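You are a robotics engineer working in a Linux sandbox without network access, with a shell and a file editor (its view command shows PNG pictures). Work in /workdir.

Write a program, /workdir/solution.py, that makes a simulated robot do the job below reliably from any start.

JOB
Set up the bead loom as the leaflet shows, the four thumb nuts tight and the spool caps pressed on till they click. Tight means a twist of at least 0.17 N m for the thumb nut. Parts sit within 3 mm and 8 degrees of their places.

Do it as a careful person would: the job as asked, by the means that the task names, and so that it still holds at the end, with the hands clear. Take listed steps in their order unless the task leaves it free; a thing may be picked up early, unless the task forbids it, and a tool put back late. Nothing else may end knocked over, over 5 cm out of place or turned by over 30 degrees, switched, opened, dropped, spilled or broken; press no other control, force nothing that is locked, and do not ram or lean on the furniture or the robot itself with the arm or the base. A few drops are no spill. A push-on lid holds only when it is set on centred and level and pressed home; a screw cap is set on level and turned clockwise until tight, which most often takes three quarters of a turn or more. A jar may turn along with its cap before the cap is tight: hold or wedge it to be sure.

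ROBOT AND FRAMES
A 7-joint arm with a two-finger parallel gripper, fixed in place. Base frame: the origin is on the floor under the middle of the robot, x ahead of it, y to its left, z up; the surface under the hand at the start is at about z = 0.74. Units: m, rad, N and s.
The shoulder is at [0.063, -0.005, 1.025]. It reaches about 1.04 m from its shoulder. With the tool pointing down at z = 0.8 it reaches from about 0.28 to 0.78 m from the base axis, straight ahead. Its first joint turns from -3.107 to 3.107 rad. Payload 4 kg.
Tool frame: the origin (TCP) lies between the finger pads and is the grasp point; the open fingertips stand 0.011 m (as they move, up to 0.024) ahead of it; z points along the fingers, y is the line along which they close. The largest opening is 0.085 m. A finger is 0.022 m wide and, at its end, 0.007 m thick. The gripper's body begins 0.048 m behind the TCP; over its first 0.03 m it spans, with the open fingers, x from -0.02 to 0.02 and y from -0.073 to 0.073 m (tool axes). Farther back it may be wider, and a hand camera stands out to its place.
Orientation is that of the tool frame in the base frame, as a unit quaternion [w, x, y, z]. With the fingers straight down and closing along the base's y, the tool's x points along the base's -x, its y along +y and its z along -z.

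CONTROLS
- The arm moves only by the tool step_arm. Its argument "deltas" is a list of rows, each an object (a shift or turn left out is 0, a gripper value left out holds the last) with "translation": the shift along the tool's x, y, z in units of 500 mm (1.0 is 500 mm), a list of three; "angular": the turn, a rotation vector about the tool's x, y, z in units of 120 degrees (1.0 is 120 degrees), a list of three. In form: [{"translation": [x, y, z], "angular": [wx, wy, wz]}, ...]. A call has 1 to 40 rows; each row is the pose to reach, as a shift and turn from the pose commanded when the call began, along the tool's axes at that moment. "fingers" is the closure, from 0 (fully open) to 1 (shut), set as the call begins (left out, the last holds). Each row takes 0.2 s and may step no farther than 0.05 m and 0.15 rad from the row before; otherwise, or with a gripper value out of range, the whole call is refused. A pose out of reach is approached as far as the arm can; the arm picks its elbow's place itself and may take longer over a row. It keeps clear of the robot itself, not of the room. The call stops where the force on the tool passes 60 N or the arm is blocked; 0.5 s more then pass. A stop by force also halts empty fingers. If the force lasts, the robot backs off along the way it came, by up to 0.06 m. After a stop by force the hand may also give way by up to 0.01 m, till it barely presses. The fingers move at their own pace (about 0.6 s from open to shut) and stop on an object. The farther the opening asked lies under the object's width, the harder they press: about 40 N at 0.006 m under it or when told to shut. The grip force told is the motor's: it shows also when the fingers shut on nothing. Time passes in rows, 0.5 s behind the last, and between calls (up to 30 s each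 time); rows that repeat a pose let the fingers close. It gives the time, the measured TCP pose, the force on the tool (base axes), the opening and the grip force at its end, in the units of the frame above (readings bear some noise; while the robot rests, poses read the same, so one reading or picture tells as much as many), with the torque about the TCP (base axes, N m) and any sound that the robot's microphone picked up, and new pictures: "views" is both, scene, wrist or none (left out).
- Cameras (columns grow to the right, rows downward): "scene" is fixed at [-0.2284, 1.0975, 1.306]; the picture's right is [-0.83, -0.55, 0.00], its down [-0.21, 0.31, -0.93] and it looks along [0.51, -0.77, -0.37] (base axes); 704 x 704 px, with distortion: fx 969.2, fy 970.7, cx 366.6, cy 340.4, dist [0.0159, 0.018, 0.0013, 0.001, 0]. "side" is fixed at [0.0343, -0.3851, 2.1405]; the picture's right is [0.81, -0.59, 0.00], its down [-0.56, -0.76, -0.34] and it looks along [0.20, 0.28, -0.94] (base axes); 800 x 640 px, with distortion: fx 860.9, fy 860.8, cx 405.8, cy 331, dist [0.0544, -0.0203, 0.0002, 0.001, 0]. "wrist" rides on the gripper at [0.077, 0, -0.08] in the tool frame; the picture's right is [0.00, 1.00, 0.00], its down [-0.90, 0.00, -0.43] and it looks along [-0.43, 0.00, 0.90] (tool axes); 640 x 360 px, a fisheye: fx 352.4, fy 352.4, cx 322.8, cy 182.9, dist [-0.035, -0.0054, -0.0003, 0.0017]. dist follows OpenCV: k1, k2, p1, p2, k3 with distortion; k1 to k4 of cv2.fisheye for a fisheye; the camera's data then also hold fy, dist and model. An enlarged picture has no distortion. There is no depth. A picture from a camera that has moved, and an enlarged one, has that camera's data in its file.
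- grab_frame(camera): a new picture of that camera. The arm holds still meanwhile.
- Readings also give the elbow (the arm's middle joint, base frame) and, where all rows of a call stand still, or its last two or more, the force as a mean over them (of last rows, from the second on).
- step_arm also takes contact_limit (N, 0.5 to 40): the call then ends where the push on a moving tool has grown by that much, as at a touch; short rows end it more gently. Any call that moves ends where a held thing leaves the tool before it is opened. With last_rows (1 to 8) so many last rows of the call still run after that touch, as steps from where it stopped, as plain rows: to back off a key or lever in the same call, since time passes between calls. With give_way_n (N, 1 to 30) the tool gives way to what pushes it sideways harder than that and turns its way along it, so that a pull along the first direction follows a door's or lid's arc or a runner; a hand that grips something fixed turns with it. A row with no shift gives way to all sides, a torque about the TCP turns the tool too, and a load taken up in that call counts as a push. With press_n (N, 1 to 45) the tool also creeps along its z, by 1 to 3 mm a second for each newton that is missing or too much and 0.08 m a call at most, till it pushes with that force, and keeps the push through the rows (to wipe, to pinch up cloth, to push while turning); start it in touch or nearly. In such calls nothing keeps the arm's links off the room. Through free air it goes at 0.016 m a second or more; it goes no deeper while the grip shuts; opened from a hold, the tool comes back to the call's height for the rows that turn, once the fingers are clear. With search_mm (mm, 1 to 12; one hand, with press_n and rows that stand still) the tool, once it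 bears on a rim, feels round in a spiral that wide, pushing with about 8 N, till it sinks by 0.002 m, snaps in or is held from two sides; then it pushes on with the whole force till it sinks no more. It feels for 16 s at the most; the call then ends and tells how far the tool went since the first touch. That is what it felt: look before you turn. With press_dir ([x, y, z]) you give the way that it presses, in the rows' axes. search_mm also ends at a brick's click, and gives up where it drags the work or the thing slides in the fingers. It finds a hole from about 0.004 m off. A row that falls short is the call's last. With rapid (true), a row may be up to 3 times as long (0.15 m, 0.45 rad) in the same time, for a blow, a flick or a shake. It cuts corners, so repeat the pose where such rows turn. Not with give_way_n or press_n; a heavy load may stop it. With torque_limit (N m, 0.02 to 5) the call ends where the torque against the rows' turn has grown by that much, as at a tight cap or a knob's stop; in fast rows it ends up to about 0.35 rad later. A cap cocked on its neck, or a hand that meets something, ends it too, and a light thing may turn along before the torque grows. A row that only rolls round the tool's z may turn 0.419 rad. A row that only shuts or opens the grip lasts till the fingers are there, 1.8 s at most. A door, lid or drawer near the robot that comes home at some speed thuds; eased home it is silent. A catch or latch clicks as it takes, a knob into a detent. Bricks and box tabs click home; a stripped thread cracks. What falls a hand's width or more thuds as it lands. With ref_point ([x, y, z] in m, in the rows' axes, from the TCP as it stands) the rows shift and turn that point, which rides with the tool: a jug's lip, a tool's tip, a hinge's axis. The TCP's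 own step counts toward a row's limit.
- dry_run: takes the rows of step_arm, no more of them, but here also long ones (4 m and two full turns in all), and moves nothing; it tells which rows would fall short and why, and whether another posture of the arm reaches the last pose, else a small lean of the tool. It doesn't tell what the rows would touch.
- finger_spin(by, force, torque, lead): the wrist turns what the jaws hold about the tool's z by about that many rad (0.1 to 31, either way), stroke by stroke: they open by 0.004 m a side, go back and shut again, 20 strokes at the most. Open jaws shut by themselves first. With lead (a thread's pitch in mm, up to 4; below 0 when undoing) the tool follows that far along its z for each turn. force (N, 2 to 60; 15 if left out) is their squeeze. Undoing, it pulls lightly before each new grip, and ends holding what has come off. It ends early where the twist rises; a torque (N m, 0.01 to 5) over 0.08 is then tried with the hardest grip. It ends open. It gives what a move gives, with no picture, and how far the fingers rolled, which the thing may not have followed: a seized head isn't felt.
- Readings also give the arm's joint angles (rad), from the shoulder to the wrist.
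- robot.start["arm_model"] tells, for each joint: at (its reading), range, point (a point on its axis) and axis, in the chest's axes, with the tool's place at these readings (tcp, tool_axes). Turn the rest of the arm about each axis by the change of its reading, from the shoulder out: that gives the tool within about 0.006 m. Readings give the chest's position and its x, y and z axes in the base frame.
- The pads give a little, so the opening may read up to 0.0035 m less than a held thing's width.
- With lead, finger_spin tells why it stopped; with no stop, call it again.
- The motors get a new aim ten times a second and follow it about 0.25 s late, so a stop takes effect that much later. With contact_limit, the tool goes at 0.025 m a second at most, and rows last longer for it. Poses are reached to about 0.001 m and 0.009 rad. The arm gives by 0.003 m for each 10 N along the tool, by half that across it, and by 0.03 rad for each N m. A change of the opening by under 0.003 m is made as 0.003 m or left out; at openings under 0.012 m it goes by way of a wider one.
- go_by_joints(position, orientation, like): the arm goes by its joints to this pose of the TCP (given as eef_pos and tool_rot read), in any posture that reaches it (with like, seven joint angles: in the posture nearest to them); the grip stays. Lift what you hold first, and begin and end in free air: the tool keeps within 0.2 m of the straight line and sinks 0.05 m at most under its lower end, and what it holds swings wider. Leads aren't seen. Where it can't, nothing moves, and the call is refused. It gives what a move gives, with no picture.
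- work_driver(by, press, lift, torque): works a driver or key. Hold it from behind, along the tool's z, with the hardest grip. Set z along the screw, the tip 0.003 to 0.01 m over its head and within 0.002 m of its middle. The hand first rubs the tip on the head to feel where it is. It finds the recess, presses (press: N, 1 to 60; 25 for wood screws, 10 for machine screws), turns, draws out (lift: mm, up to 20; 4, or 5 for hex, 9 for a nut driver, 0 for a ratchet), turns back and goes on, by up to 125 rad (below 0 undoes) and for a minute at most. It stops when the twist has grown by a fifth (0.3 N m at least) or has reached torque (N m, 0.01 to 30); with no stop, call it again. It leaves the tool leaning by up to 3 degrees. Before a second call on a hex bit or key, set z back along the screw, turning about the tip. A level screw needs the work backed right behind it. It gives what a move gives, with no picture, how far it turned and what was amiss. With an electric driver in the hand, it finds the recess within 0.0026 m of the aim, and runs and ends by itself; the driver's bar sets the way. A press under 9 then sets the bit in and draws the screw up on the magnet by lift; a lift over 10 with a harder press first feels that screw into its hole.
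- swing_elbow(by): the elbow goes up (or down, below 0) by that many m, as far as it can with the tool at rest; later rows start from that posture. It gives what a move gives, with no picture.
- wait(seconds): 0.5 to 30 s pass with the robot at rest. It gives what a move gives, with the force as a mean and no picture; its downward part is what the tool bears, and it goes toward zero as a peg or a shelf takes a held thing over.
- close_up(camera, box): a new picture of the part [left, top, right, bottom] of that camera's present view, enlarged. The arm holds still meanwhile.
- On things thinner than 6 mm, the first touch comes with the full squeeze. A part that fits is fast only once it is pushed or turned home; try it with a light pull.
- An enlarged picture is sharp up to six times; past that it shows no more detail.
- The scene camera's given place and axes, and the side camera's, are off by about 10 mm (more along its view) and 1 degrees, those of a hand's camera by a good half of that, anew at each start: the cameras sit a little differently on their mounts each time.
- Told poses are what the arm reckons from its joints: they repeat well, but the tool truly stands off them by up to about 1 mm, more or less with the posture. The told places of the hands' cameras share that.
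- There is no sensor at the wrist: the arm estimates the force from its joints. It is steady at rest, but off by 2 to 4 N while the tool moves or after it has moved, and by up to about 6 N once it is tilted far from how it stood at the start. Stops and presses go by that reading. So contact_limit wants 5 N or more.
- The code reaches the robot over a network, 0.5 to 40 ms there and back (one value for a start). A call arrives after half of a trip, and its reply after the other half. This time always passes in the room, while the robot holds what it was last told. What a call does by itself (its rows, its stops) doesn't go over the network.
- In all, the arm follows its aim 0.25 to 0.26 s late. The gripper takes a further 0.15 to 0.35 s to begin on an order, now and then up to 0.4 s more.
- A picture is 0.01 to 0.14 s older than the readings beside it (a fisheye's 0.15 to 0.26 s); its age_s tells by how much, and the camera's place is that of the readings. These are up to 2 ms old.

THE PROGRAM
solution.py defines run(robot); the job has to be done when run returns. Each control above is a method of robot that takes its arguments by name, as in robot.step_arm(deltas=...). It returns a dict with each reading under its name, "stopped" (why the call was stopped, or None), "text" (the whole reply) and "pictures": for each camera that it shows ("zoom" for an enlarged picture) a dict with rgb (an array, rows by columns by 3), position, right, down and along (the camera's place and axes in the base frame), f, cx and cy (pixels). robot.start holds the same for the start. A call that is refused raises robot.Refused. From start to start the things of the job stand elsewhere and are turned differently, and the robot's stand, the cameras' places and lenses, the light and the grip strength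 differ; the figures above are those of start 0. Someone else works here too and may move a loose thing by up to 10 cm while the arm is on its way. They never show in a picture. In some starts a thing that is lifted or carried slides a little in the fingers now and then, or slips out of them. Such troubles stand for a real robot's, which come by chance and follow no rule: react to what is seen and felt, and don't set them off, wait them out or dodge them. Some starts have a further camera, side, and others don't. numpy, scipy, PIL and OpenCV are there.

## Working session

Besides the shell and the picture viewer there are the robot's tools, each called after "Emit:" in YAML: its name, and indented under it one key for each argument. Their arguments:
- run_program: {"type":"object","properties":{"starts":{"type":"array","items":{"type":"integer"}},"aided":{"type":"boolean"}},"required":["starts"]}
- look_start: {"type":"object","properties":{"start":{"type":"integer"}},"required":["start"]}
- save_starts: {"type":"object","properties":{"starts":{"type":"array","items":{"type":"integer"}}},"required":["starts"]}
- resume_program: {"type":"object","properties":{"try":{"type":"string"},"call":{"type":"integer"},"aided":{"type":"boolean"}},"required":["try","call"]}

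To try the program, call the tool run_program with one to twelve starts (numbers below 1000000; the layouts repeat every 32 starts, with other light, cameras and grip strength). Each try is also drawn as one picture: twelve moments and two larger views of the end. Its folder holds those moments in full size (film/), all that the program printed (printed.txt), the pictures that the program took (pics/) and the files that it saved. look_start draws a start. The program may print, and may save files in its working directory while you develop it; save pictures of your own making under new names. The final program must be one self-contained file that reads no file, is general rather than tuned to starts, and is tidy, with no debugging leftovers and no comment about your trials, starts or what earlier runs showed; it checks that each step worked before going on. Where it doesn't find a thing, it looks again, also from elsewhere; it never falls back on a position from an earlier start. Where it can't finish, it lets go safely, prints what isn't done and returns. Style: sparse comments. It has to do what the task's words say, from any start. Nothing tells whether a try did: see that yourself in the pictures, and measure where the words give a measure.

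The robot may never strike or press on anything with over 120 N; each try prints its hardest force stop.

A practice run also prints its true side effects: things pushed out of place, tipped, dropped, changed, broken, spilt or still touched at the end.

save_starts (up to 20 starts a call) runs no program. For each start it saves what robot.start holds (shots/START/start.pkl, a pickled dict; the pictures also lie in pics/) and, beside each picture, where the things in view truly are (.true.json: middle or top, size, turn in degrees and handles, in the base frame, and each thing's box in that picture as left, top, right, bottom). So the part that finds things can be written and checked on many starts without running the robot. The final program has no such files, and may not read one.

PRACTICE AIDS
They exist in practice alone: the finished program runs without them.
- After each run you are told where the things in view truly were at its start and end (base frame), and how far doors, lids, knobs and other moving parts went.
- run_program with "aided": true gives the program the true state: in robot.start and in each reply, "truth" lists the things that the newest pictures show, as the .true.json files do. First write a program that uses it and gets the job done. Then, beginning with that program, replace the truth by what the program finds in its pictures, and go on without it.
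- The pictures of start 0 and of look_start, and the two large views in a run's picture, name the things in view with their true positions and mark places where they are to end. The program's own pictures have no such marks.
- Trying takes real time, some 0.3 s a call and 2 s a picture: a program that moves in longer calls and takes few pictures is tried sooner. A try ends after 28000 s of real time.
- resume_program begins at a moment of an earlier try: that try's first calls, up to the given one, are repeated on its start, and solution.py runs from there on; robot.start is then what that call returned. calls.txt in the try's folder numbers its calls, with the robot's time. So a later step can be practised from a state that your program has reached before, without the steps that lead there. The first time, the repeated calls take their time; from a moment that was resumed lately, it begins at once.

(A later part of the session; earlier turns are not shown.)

View /tmp/m_side0.png

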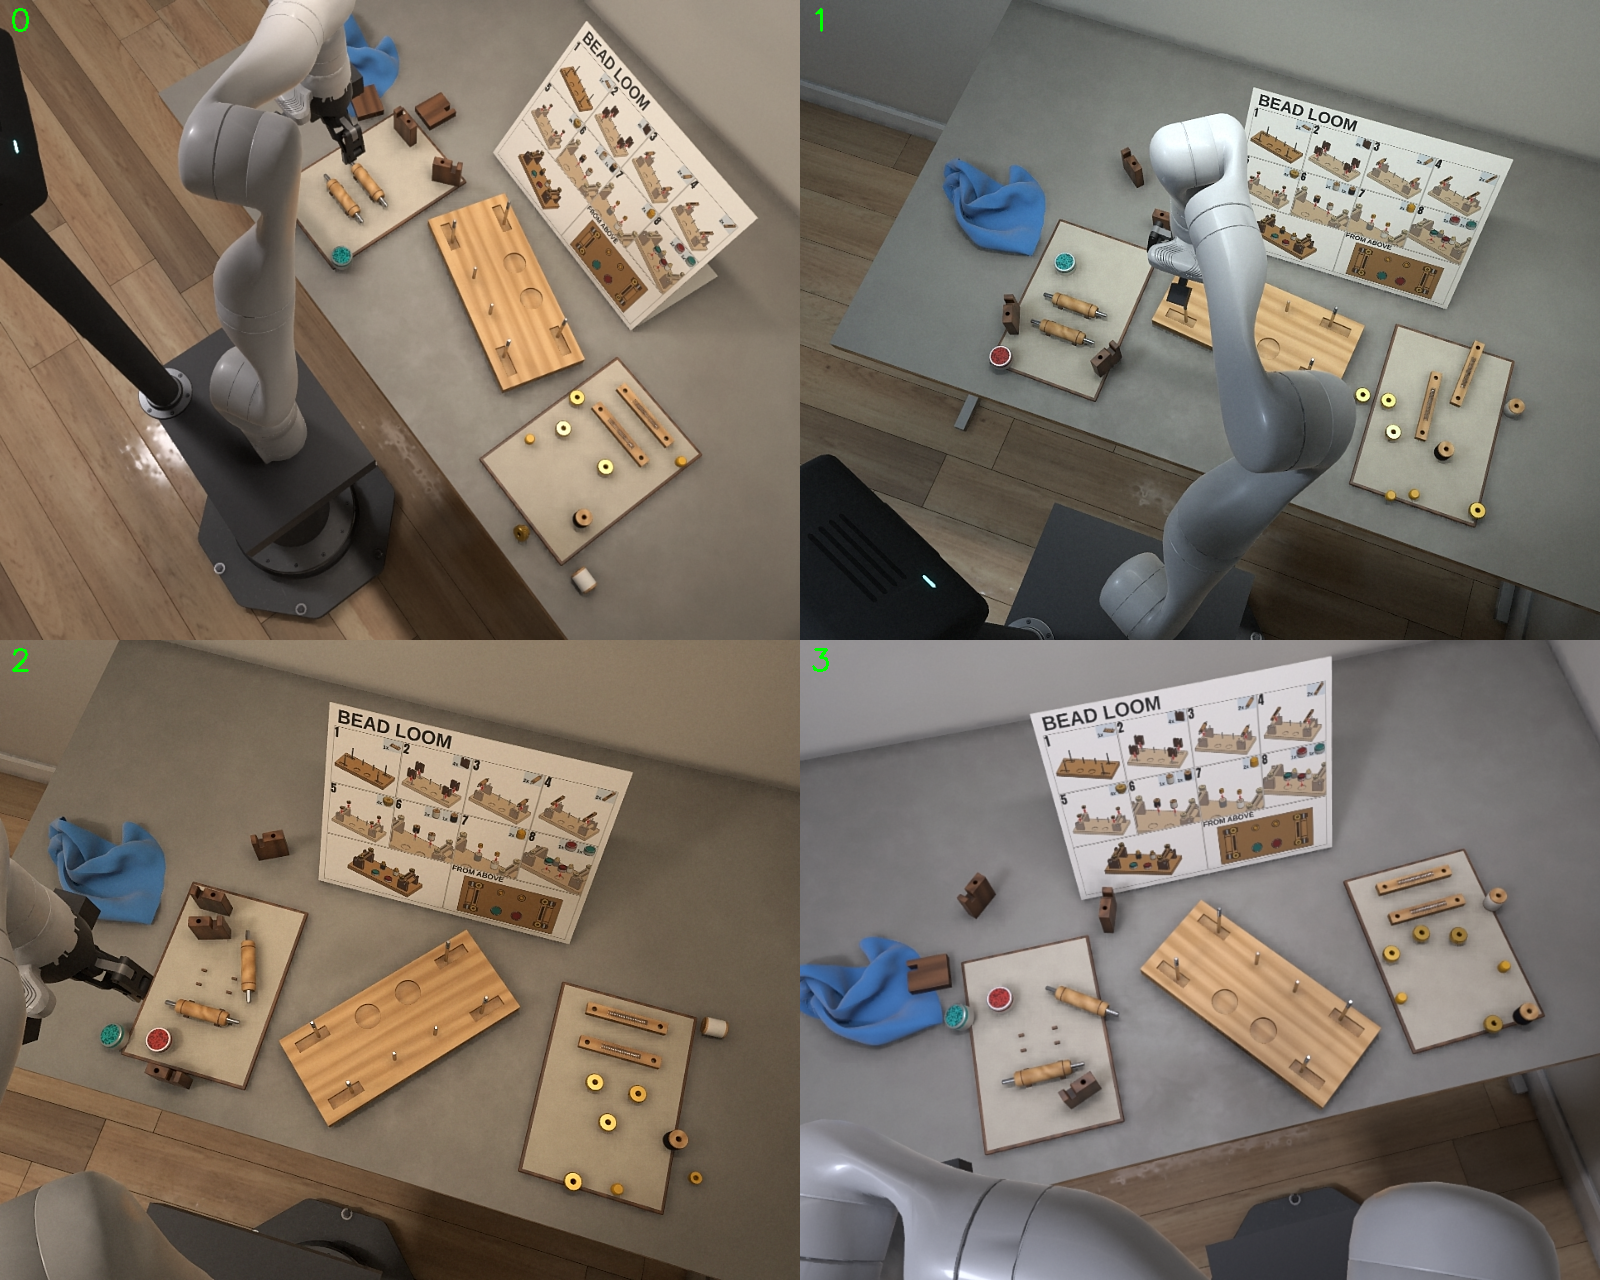

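View /tmp/m_side1.png

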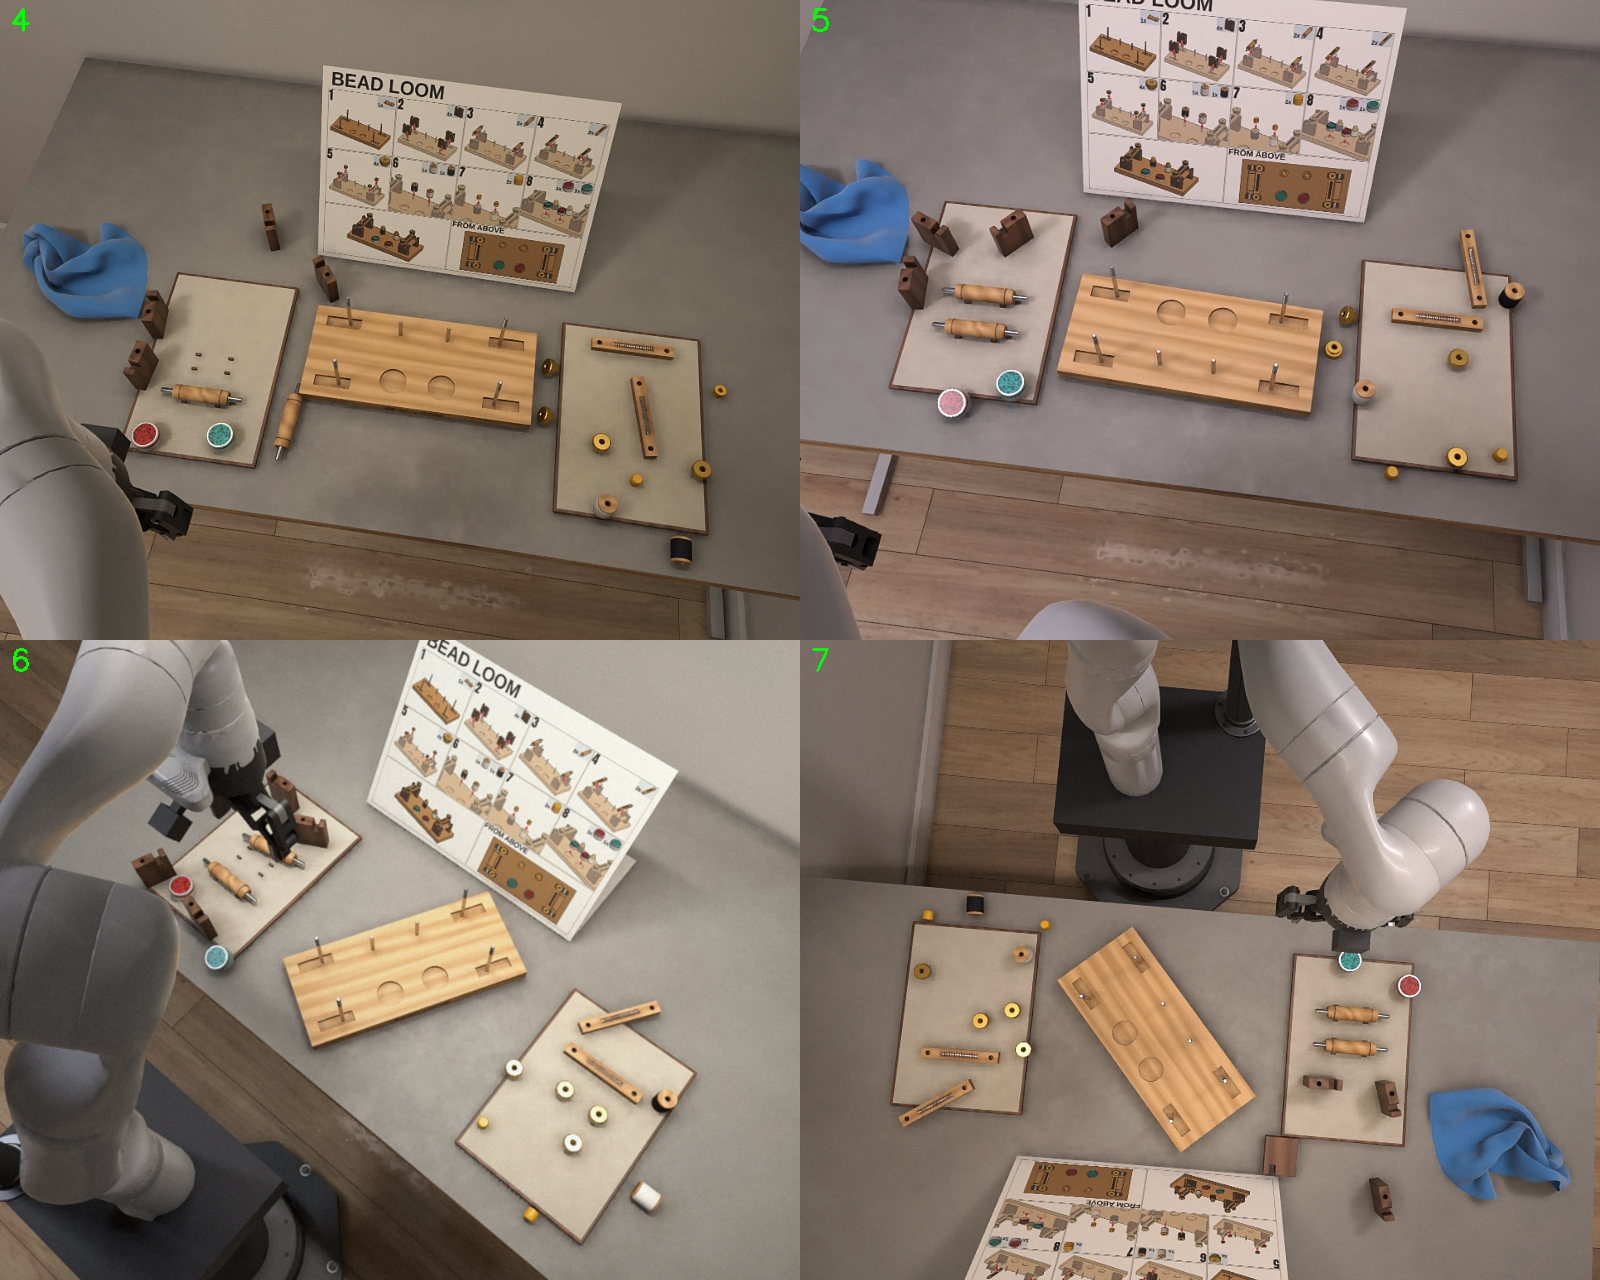

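View /tmp/m_side2.png

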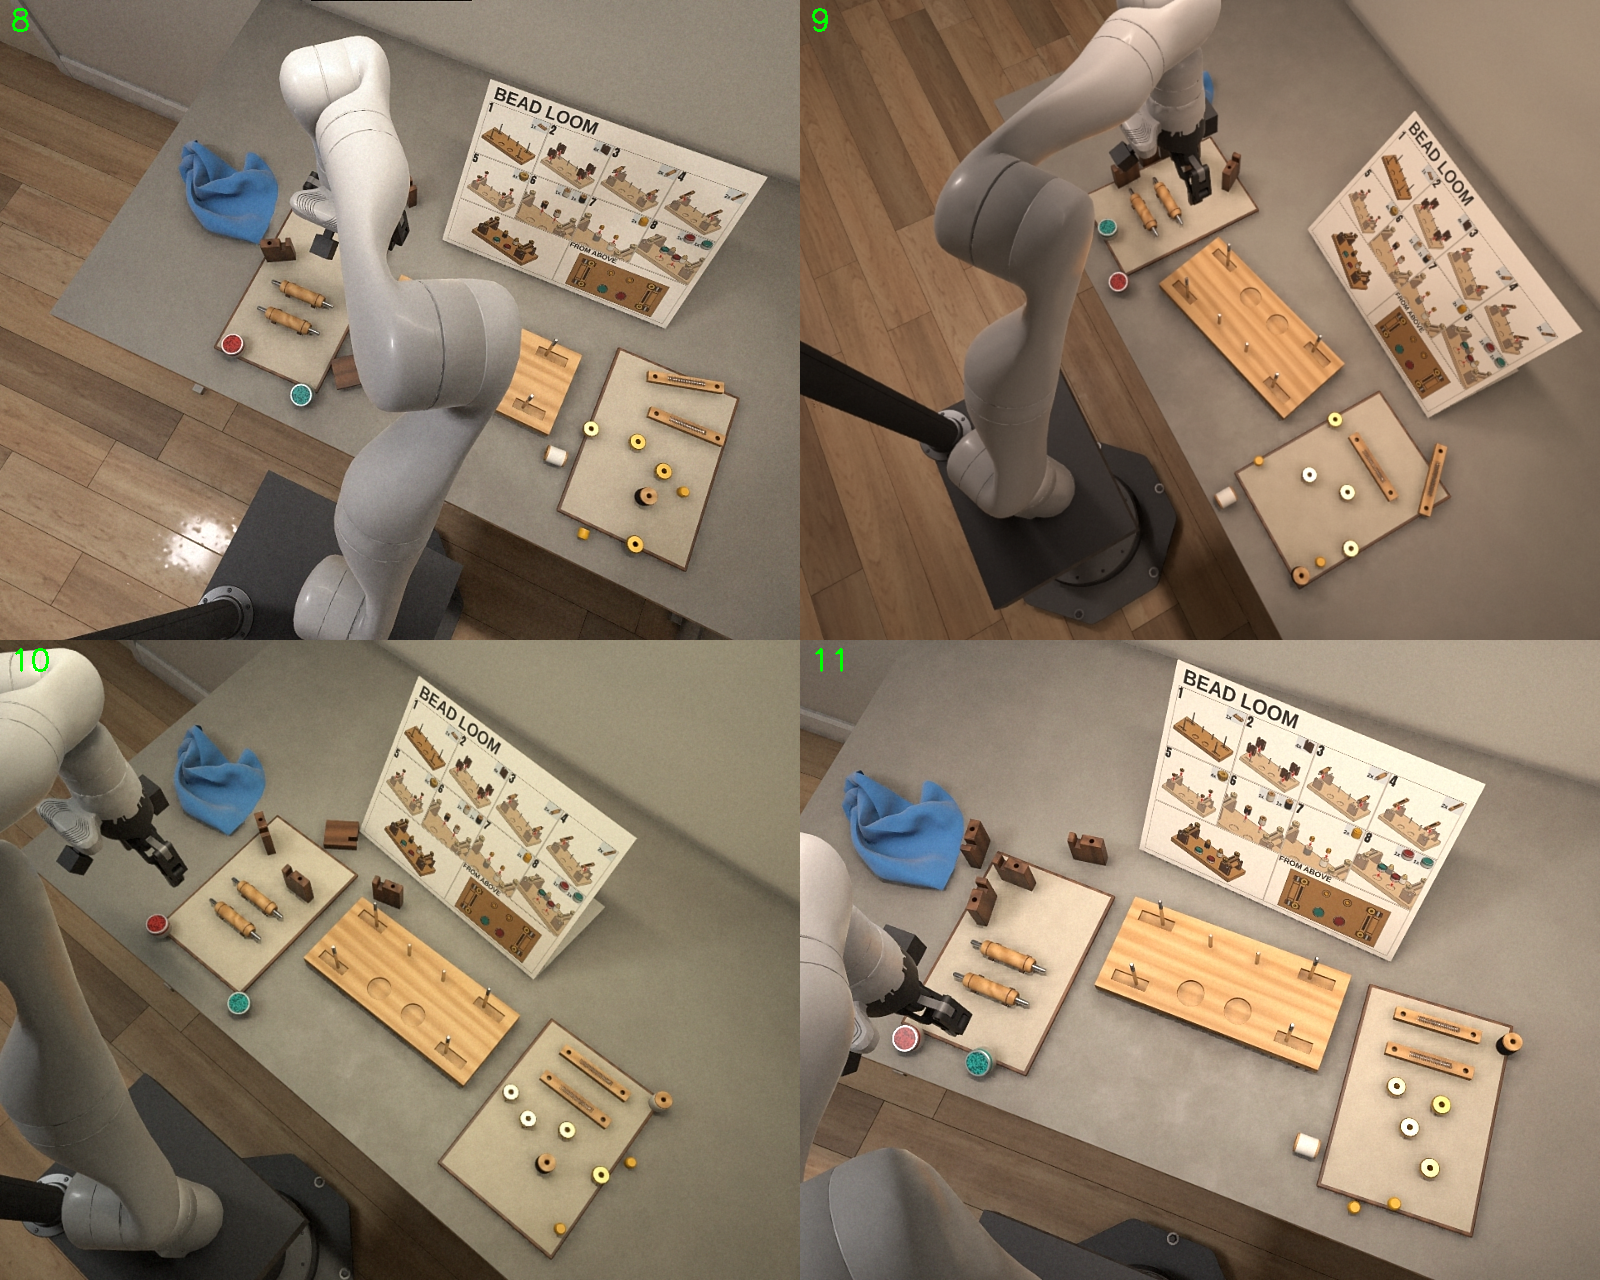

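View /tmp/m_side3.png

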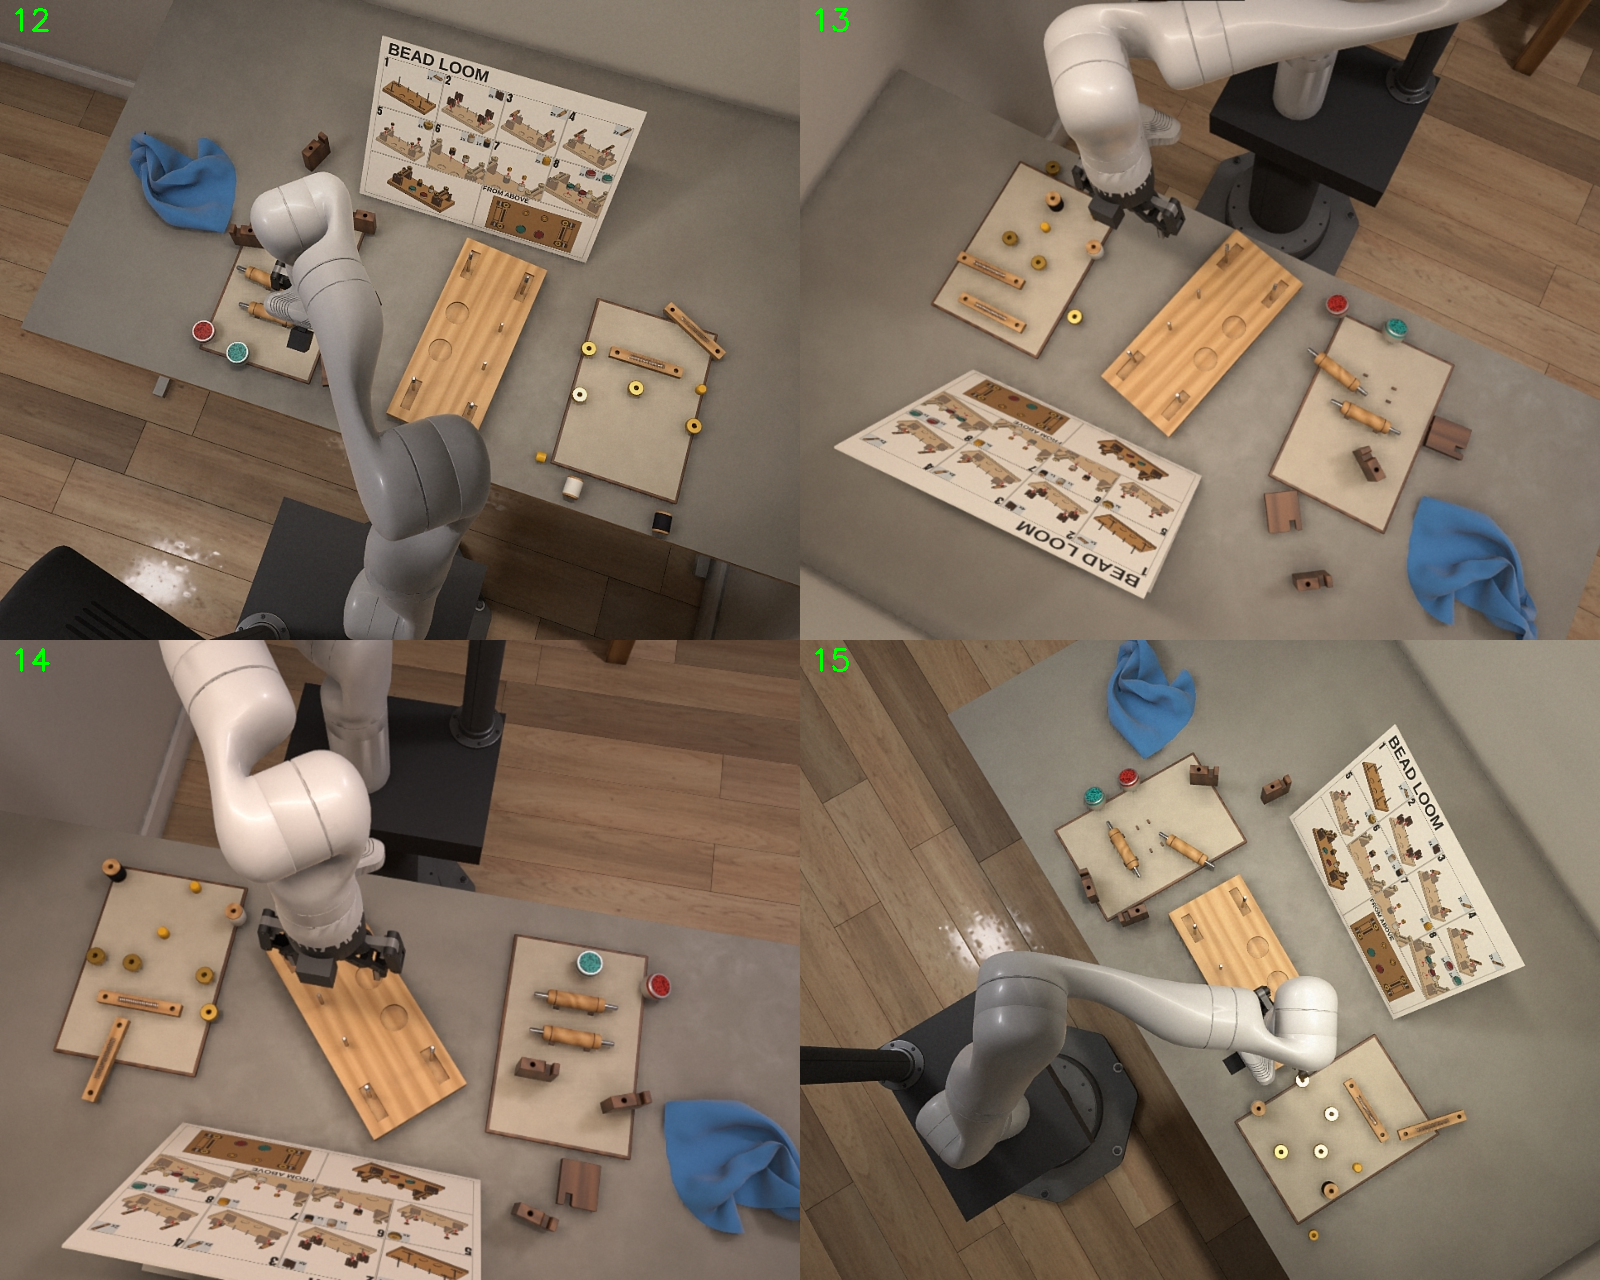

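Emit:
save_starts:
  starts: [16,17,18,19,20,21,22,23,24,25,26,27,28,29,30,31]

```text
shots/16: start.pkl, pics/000_scene.true.json, pics/000_wrist.true.json, pics/000_side.true.json
shots/17: start.pkl, pics/000_scene.true.json, pics/000_wrist.true.json, pics/000_side.true.json
shots/18: start.pkl, pics/000_scene.true.json, pics/000_wrist.true.json, pics/000_side.true.json
shots/19: start.pkl, pics/000_scene.true.json, pics/000_wrist.true.json, pics/000_side.true.json
shots/20: start.pkl, pics/000_scene.true.json, pics/000_wrist.true.json, pics/000_side.true.json
shots/21: start.pkl, pics/000_scene.true.json, pics/000_wrist.true.json, pics/000_side.true.json
shots/22: start.pkl, pics/000_scene.true.json, pics/000_wrist.true.json, pics/000_side.true.json
shots/23: start.pkl, pics/000_scene.true.json, pics/000_wrist.true.json, pics/000_side.true.json
shots/24: start.pkl, pics/000_scene.true.json, pics/000_wrist.true.json, pics/000_side.true.json
shots/25: start.pkl, pics/000_scene.true.json, pics/000_wrist.true.json, pics/000_side.true.json
shots/26: start.pkl, pics/000_scene.true.json, pics/000_wrist.true.json, pics/000_side.true.json
shots/27: start.pkl, pics/000_scene.true.json, pics/000_wrist.true.json, pics/000_side.true.json
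shots/28: start.pkl, pics/000_scene.true.json, pics/000_wrist.true.json, pics/000_side.true.json
shots/29: start.pkl, pics/000_scene.true.json, pics/000_wrist.true.json, pics/000_side.true.json
shots/30: start.pkl, pics/000_scene.true.json, pics/000_wrist.true.json, pics/000_side.true.json
shots/31: start.pkl, pics/000_scene.true.json, pics/000_wrist.true.json, pics/000_side.true.json
```

```bash
cd /workdir && python3 - <<'E'
import json,glob,pickle,numpy as np
for s in range(32):
    seen={}
    for f in glob.glob(f'/workdir/shots/{s}/pics/*.true.json'):
        for t in json.load(open(f))['things']:
            seen[(t['name'],tuple(t['centre']))]=t
    d=pickle.load(open(f'shots/{s}/start.pkl','rb'))
    bed=[t for t in seen.values() if t['name']=='loom bed'][0]
    cnt={}
    for t in seen.values(): cnt[t['name']]=cnt.get(t['name'],0)+1
    print(s,'eef',np.round(d['eef_pos'],2),'bed',bed['centre'],bed['yaw'],'n',len(seen), 'nuts',cnt.get('thumb nut'),'caps',cnt.get('spool cap'))
    print('     ',' | '.join(f"{t['name'].split()[-1]} {t['centre'][0]:.2f},{t['centre'][1]:.2f},{t['centre'][2]:.3f} t{t['tilt']}" for k,t in sorted(seen.items()) if t['tilt']>4))
E
```

```text
0 eef [0.38 0.27 1.01] bed [0.518, -0.02, 0.791] 75.0 n 16 nuts 3 caps None
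      cheek 0.55,0.44,0.749 t89 | cheek 0.64,0.34,0.748 t90 | spool 0.31,-0.48,0.753 t90
1 eef [0.49 0.08 1.06] bed [0.565, -0.002, 0.791] -96.0 n 16 nuts 3 caps None
      
2 eef [0.39 0.25 1.09] bed [0.509, -0.057, 0.791] 138.0 n 16 nuts 3 caps None
      tin 0.37,0.35,0.756 t17 | spool 0.64,-0.52,0.753 t90
3 eef [0.22 0.41 1.09] bed [0.481, 0.058, 0.791] -142.0 n 16 nuts 3 caps None
      cheek 0.64,0.54,0.749 t89 | tin 0.56,0.50,0.757 t23 | roller 0.54,0.32,0.760 t9
4 eef [0.3  0.33 1.05] bed [0.64, 0.08, 0.791] -90.0 n 16 nuts 3 caps None
      spool 0.42,-0.30,0.753 t90 | nut 0.59,-0.11,0.751 t64 | nut 0.67,-0.12,0.751 t64 | roller 0.53,0.26,0.751 t153
5 eef [0.21 0.41 1.09] bed [0.584, 0.144, 0.791] 87.0 n 16 nuts 3 caps None
      tin 0.46,0.44,0.756 t19 | nut 0.60,-0.05,0.748 t180 | nut 0.65,-0.07,0.751 t64
6 eef [0.42 0.09 1.09] bed [0.51, -0.061, 0.791] -30.0 n 16 nuts 3 caps None
      tin 0.34,0.17,0.756 t20 | roller 0.54,0.24,0.760 t9 | spool 0.46,-0.52,0.753 t90
7 eef [0.34 0.29 1.06] bed [0.508, 0.076, 0.791] 41.0 n 16 nuts 3 caps None
      spool 0.32,-0.24,0.753 t90 | cheek 0.68,0.29,0.748 t90
8 eef [0.5  0.2  0.99] bed [0.482, -0.006, 0.791] -91.0 n 16 nuts 3 caps None
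      cheek 0.37,0.17,0.753 t91 | tin 0.29,0.22,0.756 t19 | spool 0.38,-0.20,0.753 t90
9 eef [0.47 0.26 1.04] bed [0.508, 0.088, 0.791] 102.0 n 16 nuts 3 caps None
      tin 0.34,0.28,0.755 t16 | spool 0.32,-0.16,0.753 t90
10 eef [0.39 0.32 1.  ] bed [0.54, -0.02, 0.791] -90.0 n 16 nuts 3 caps None
      cheek 0.69,0.27,0.748 t90 | tin 0.34,0.18,0.756 t17
11 eef [0.34 0.31 1.  ] bed [0.57, 0.028, 0.791] -91.0 n 16 nuts 3 caps None
      tin 0.34,0.41,0.756 t18 | tin 0.34,0.30,0.758 t30 | spool 0.39,-0.16,0.753 t90
12 eef [0.41 0.2  1.04] bed [0.503, 0.008, 0.791] 174.0 n 16 nuts 3 caps None
      spool 0.31,-0.37,0.753 t90 | cheek 0.39,0.20,0.748 t90 | spool 0.32,-0.22,0.753 t90
13 eef [ 0.48 -0.08  1.  ] bed [0.531, 0.047, 0.791] 166.0 n 16 nuts 3 caps None
      cheek 0.51,0.48,0.748 t90 | cheek 0.73,0.29,0.748 t90 | tin 0.39,0.23,0.756 t18 | tin 0.39,0.33,0.758 t29 | roller 0.49,0.27,0.760 t9
14 eef [0.48 0.08 1.03] bed [0.463, 0.082, 0.791] -138.0 n 16 nuts 3 caps None
      cheek 0.64,0.42,0.748 t90 | tin 0.35,0.50,0.756 t20
15 eef [ 0.53 -0.14  0.99] bed [0.564, -0.022, 0.791] 88.0 n 16 nuts 3 caps None
      tin 0.56,0.40,0.757 t22 | tin 0.49,0.41,0.757 t21
16 eef [0.35 0.32 1.05] bed [0.496, -0.03, 0.791] 91.0 n 16 nuts 3 caps None
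      cheek 0.49,0.44,0.749 t88 | cheek 0.59,0.31,0.748 t90 | spool 0.23,-0.24,0.753 t90
17 eef [ 0.48 -0.26  1.01] bed [0.519, 0.031, 0.791] -95.0 n 16 nuts 3 caps None
      cheek 0.31,0.48,0.748 t90 | tin 0.37,0.23,0.757 t24 | spool 0.62,-0.38,0.753 t90
18 eef [0.44 0.13 1.02] bed [0.519, -0.036, 0.791] 0.0 n 16 nuts 3 caps None
      tin 0.34,0.29,0.757 t22 | spool 0.62,-0.53,0.753 t90
19 eef [0.27 0.37 1.07] bed [0.455, 0.039, 0.791] -165.0 n 16 nuts 3 caps None
      cheek 0.44,0.53,0.748 t90 | cheek 0.64,0.46,0.748 t90 | roller 0.35,0.24,0.751 t171
20 eef [0.33 0.32 1.08] bed [0.459, 0.11, 0.791] -11.0 n 16 nuts 3 caps None
      spool 0.41,-0.32,0.753 t90
21 eef [0.33 0.31 1.04] bed [0.541, -0.057, 0.791] -7.0 n 16 nuts 3 caps None
      tin 0.39,0.18,0.756 t20
22 eef [ 0.46 -0.15  1.08] bed [0.515, 0.037, 0.791] -96.0 n 16 nuts 3 caps None
      cheek 0.49,0.47,0.748 t90 | tin 0.31,0.46,0.758 t29 | spool 0.39,-0.15,0.753 t90
23 eef [0.54 0.03 1.01] bed [0.562, 0.03, 0.791] -91.0 n 16 nuts 3 caps None
      cheek 0.47,0.48,0.748 t90 | cheek 0.55,0.48,0.749 t89 | tin 0.34,0.45,0.758 t30 | nut 0.41,-0.15,0.748 t180
24 eef [0.37 0.27 1.  ] bed [0.404, -0.058, 0.791] -155.0 n 16 nuts 3 caps None
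      roller 0.42,0.17,0.760 t9 | spool 0.29,-0.28,0.753 t90
25 eef [0.46 0.01 1.08] bed [0.443, -0.017, 0.791] -179.0 n 16 nuts 3 caps None
      cheek 0.28,0.15,0.748 t90 | tin 0.45,0.40,0.756 t20 | nut 0.52,-0.21,0.751 t64
26 eef [ 0.5  -0.04  1.  ] bed [0.589, -0.076, 0.791] 90.0 n 16 nuts 3 caps None
      tin 0.39,0.14,0.757 t21 | nut 0.63,-0.27,0.752 t66 | spool 0.36,-0.34,0.753 t90
27 eef [0.26 0.38 1.06] bed [0.554, 0.163, 0.791] -176.0 n 16 nuts 3 caps None
      tin 0.39,0.50,0.757 t22
28 eef [0.45 0.11 1.05] bed [0.433, 0.035, 0.791] 178.0 n 16 nuts 3 caps None
      tin 0.37,0.24,0.757 t23 | tin 0.29,0.29,0.757 t21
29 eef [ 0.5  -0.02  0.99] bed [0.46, -0.102, 0.791] 168.0 n 16 nuts 3 caps None
      tin 0.34,0.14,0.757 t23 | nut 0.49,-0.27,0.749 t10
30 eef [0.54 0.08 1.01] bed [0.551, -0.002, 0.791] 163.0 n 16 nuts 3 caps None
      cheek 0.45,0.21,0.753 t94 | tin 0.39,0.42,0.756 t20 | tin 0.39,0.31,0.756 t18 | spool 0.37,-0.24,0.753 t90
31 eef [0.18 0.42 1.05] bed [0.391, 0.136, 0.791] 45.0 n 16 nuts 3 caps None
      spool 0.31,-0.32,0.753 t90
```

```bash
cd /workdir && cat > solution.py <<'E'
import numpy as np, pickle
from PIL import Image
def run(robot):
    print([m for m in dir(robot) if not m.startswith('_')])
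    print(robot.start.get('truth'))
    boxes={'all':[310,55,630,300],'a':[325,85,475,195],'b':[465,100,625,215],'c':[320,140,470,260],'d':[440,165,610,295],'e':[445,220,585,292],'f':[335,200,445,275],
           'bed':[290,280,560,440],'nuts':[520,340,760,580],'l':[110,250,330,480]}
    for k,b in boxes.items():
        r=robot.close_up(camera='side',box=b)
        p=r['pictures']['zoom']
        print(k,{a:(v if a!='rgb' else v.shape) for a,v in p.items()})
        Image.fromarray(p['rgb']).save(f'leaf_{k}.png')
    print(r['text'])
    print(r.get('truth'))
E
```

```text
(no output)
```

Emit:
run_program:
  starts: [4]
  aided: true

```text
start 4: the program ran to its end; ended at 3 s after 10 calls; force stops 0; side effects: none; picture: runs/003_start4/film.png
truly, at the start (base frame, m): loom bed middle [0.64, 0.08, 0.791], turned -90.0 degrees; loom cheek middle [0.568, 0.482, 0.779], turned 175.0 degrees; loom cheek middle [0.758, 0.246, 0.77], turned 37.0 degrees; loom cheek middle [0.653, 0.487, 0.779], turned 7.0 degrees; loom cheek middle [0.842, 0.353, 0.77], turned -160.0 degrees; warp roller middle [0.525, 0.258, 0.751], turned 87.0 degrees; spring bridge middle [0.715, -0.235, 0.757], turned 180.0 degrees; black thread spool middle [0.422, -0.3, 0.753], turned -92.0 degrees; teal seed bead tin middle [0.484, 0.345, 0.76], turned 90.0 degrees; warp roller middle [0.543, 0.39, 0.76], turned 180.0 degrees; spring bridge middle [0.606, -0.252, 0.757], turned 99.0 degrees; white thread spool middle [0.463, -0.197, 0.765], turned -54.0 degrees; red seed bead tin middle [0.47, 0.449, 0.76], turned 68.0 degrees; thumb nut middle [0.587, -0.113, 0.751], turned -66.0 degrees; thumb nut middle [0.555, -0.191, 0.757], turned -72.0 degrees; thumb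 nut middle [0.666, -0.115, 0.751], turned 38.0 degrees
truly, at the end (base frame, m): loom bed middle [0.64, 0.08, 0.791], turned -90.0 degrees; loom cheek middle [0.568, 0.482, 0.779], turned 175.0 degrees; loom cheek middle [0.758, 0.246, 0.77], turned 37.0 degrees; loom cheek middle [0.653, 0.487, 0.779], turned 7.0 degrees; loom cheek middle [0.842, 0.353, 0.77], turned -160.0 degrees; warp roller middle [0.525, 0.258, 0.751], turned 87.0 degrees; spring bridge middle [0.715, -0.235, 0.757], turned 180.0 degrees; black thread spool middle [0.422, -0.3, 0.753], turned -92.0 degrees; teal seed bead tin middle [0.484, 0.345, 0.76], turned 90.0 degrees; warp roller middle [0.543, 0.39, 0.76], turned 180.0 degrees; spring bridge middle [0.606, -0.252, 0.757], turned 99.0 degrees; white thread spool middle [0.463, -0.197, 0.765], turned -54.0 degrees; red seed bead tin middle [0.47, 0.449, 0.76], turned 68.0 degrees; thumb nut middle [0.587, -0.113, 0.751], turned -66.0 degrees; thumb nut middle [0.555, -0.191, 0.757], turned -72.0 degrees; thumb nut middle [0.666, -0.115, 0.751], turned 38.0 degrees
[-0.8789, -0.133 , -0.4582]), 'along': array([ 0.453 ,  0.0686, -0.8889]), 'f': 2090.2, 'cx': 914.9, 'cy': 225.4, 'age_s': 0.024, 'rgb': (640, 800, 3)}
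2.79 times; it has an f, cx and cy of its own
[{'name': 'loom bed', 'centre': [0.64, 0.08, 0.791], 'size': [0.34, 0.15, 0.102], 'yaw': -90.0, 'tilt': 0, 'foot_top_z': [0.74, 0.842]}, {'name': 'loom cheek', 'centre': [0.568, 0.482, 0.779], 'size': [0.052, 0.016, 0.06], 'yaw': 175.0, 'tilt': 0, 'foot_top_z': [0.749, 0.809]}, {'name': 'loom cheek', 'centre': [0.758, 0.246, 0.77], 'size': [0.052, 0.016, 0.06], 'yaw': 37.0, 'tilt': 0, 'foot_top_z': [0.74, 0.8]}, {'name': 'loom cheek', 'centre': [0.653, 0.487, 0.779], 'size': [0.052, 0.016, 0.06], 'yaw': 7.0, 'tilt': 0, 'foot_top_z': [0.749, 0.809]}, {'name': 'loom cheek', 'centre': [0.842, 0.353, 0.77], 'size': [0.052, 0.016, 0.06], 'yaw': -160.0, 'tilt': 0, 'foot_top_z': [0.74, 0.8]}, {'name': 'warp roller', 'centre': [0.525, 0.258, 0.751], 'size': [0.022, 0.12, 0.022], 'yaw': 87.0, 'tilt': 153, 'foot_top_z': [0.736, 0.766]}, {'name': 'spring bridge', 'centre': [0.715, -0.235, 0.757], 'size': [0.018, 0.122, 0.016], 'yaw': 180.0, 'tilt': 0, 'foot_top_z': [0.749, 0.765]}, {'name': 'black thread spool', 'centre': [0.422, -0.3, 0.753], 'size': [0.026, 0.026, 0.032], 'yaw': -92.0, 'tilt': 90, 'foot_top_z': [0.737, 0.768]}, {'name': 'teal seed bead tin', 'centre': [0.484, 0.345, 0.76], 'size': [0.038, 0.038, 0.022], 'yaw': 90.0, 'tilt': 0, 'foot_top_z': [0.749, 0.771]}, {'name': 'warp roller', 'centre': [0.543, 0.39, 0.76], 'size': [0.022, 0.12, 0.022], 'yaw': 180.0, 'tilt': 4, 'foot_top_z': [0.748, 0.772]}, {'name': 'spring bridge', 'centre': [0.606, -0.252, 0.757], 'size': [0.018, 0.122, 0.016], 'yaw': 99.0, 'tilt': 0, 'foot_top_z': [0.749, 0.765]}, {'name': 'white thread spool', 'centre': [0.463, -0.197, 0.765], 'size': [0.026, 0.026, 0.032], 'yaw': -54.0, 'tilt': 0, 'foot_top_z': [0.749, 0.781]}, {'name': 'red seed bead tin',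 'centre': [0.47, 0.449, 0.76], 'size': [0.038, 0.038, 0.022], 'yaw': 68.0, 'tilt': 0, 'foot_top_z': [0.749, 0.771]}, {'name': 'thumb nut', 'centre': [0.587, -0.113, 0.751], 'size': [0.025, 0.025, 0.016], 'yaw': -66.0, 'tilt': 64, 'foot_top_z': [0.735, 0.768]}, {'name': 'thumb nut', 'centre': [0.555, -0.191, 0.757], 'size': [0.025, 0.025, 0.016], 'yaw': -72.0, 'tilt': 0, 'foot_top_z': [0.749, 0.765]}, {'name': 'thumb nut', 'centre': [0.666, -0.115, 0.751], 'size': [0.025, 0.025, 0.016], 'yaw': 38.0, 'tilt': 64, 'foot_top_z': [0.732, 0.771]}]
```

```bash
cd /workdir && ls -R runs | head -60; head -c 1500 runs/003_start4/printed.txt; cat runs/003_start4/calls.txt; ls
```

```text
runs:
003_start4

runs/003_start4:
calls.txt
film
film.png
leaf_a.png
leaf_all.png
leaf_b.png
leaf_bed.png
leaf_c.png
leaf_d.png
leaf_e.png
leaf_f.png
leaf_l.png
leaf_nuts.png
pics
printed.txt
solution.py

runs/003_start4/film:
00_0s.png
01_0s.png
02_0s.png
03_0s.png
04_0s.png
05_0s.png
06_3s.png
07_3s.png
08_3s.png
09_3s.png
10_3s.png
11_3s.png

runs/003_start4/pics:
000_scene.json
000_scene.png
000_side.json
000_side.png
000_wrist.json
000_wrist.png
001_zoom.json
001_zoom.png
002_zoom.json
002_zoom.png
003_zoom.json
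003_zoom.png
004_zoom.json
004_zoom.png
005_zoom.json
005_zoom.png
006_zoom.json
006_zoom.png
007_zoom.json
007_zoom.png
008_zoom.json
008_zoom.png
009_zoom.json
009_zoom.png
['Refused', 'start']
[{'name': 'loom bed', 'centre': [0.64, 0.08, 0.791], 'size': [0.34, 0.15, 0.102], 'yaw': -90.0, 'tilt': 0, 'foot_top_z': [0.74, 0.842]}, {'name': 'loom cheek', 'centre': [0.568, 0.482, 0.779], 'size': [0.052, 0.016, 0.06], 'yaw': 175.0, 'tilt': 0, 'foot_top_z': [0.749, 0.809]}, {'name': 'loom cheek', 'centre': [0.758, 0.246, 0.77], 'size': [0.052, 0.016, 0.06], 'yaw': 37.0, 'tilt': 0, 'foot_top_z': [0.74, 0.8]}, {'name': 'loom cheek', 'centre': [0.653, 0.487, 0.779], 'size': [0.052, 0.016, 0.06], 'yaw': 7.0, 'tilt': 0, 'foot_top_z': [0.749, 0.809]}, {'name': 'loom cheek', 'centre': [0.842, 0.353, 0.77], 'size': [0.052, 0.016, 0.06], 'yaw': -160.0, 'tilt': 0, 'foot_top_z': [0.74, 0.8]}, {'name': 'warp roller', 'centre': [0.525, 0.258, 0.751], 'size': [0.022, 0.12, 0.022], 'yaw': 87.0, 'tilt': 153, 'foot_top_z': [0.736, 0.766]}, {'name': 'spring bridge', 'centre': [0.715, -0.235, 0.757], 'size': [0.018, 0.122, 0.016], 'yaw': 180.0, 'tilt': 0, 'foot_top_z': [0.749, 0.765]}, {'name': 'black thread spool', 'centre': [0.422, -0.3, 0.753], 'size': [0.026, 0.026, 0.032], 'yaw': -92.0, 'tilt': 90, 'foot_top_z': [0.737, 0.768]}, {'name': 'teal seed bead tin', 'centre': [0.484, 0.345, 0.76], 'size': [0.038, 0.038, 0.022], 'yaw': 90.0, 'tilt': 0, 'foot_top_z': [0.749, 0.771]}, {'name': 'warp roller', 'centre': [0.543, 0.39, 0.76], 'size': [0.022, 0.12, 0.022], 'yaw': 180.0, 'tilt': 4, 'foot_top_z': [0.748, 0.772]}, {'name': 'spring bridge', 'centre': [0.606, -0.252, 1 0.1 s close_up
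2 0.4 s close_up
3 0.7 s close_up
4 1.0 s close_up
5 1.4 s close_up
6 1.7 s close_up
7 2.0 s close_up
8 2.3 s close_up
9 2.7 s close_up
10 3.0 s close_up
pics
runs
shots
solution.py
start0
```

```bash
cd /workdir/runs/003_start4 && python3 -c "
import cv2,numpy as np
a=[cv2.imread(f'leaf_{k}.png') for k in 'abcd']
cv2.imwrite('/tmp/v.png',np.vstack([np.hstack(a[:2]),np.hstack(a[2:])]))
a=[cv2.imread(f'leaf_{k}.png') for k in ['e','f','bed','nuts']]
cv2.imwrite('/tmp/v2.png',np.vstack([np.hstack(a[:2]),np.hstack(a[2:])]))
"
```

```text
(no output)
```

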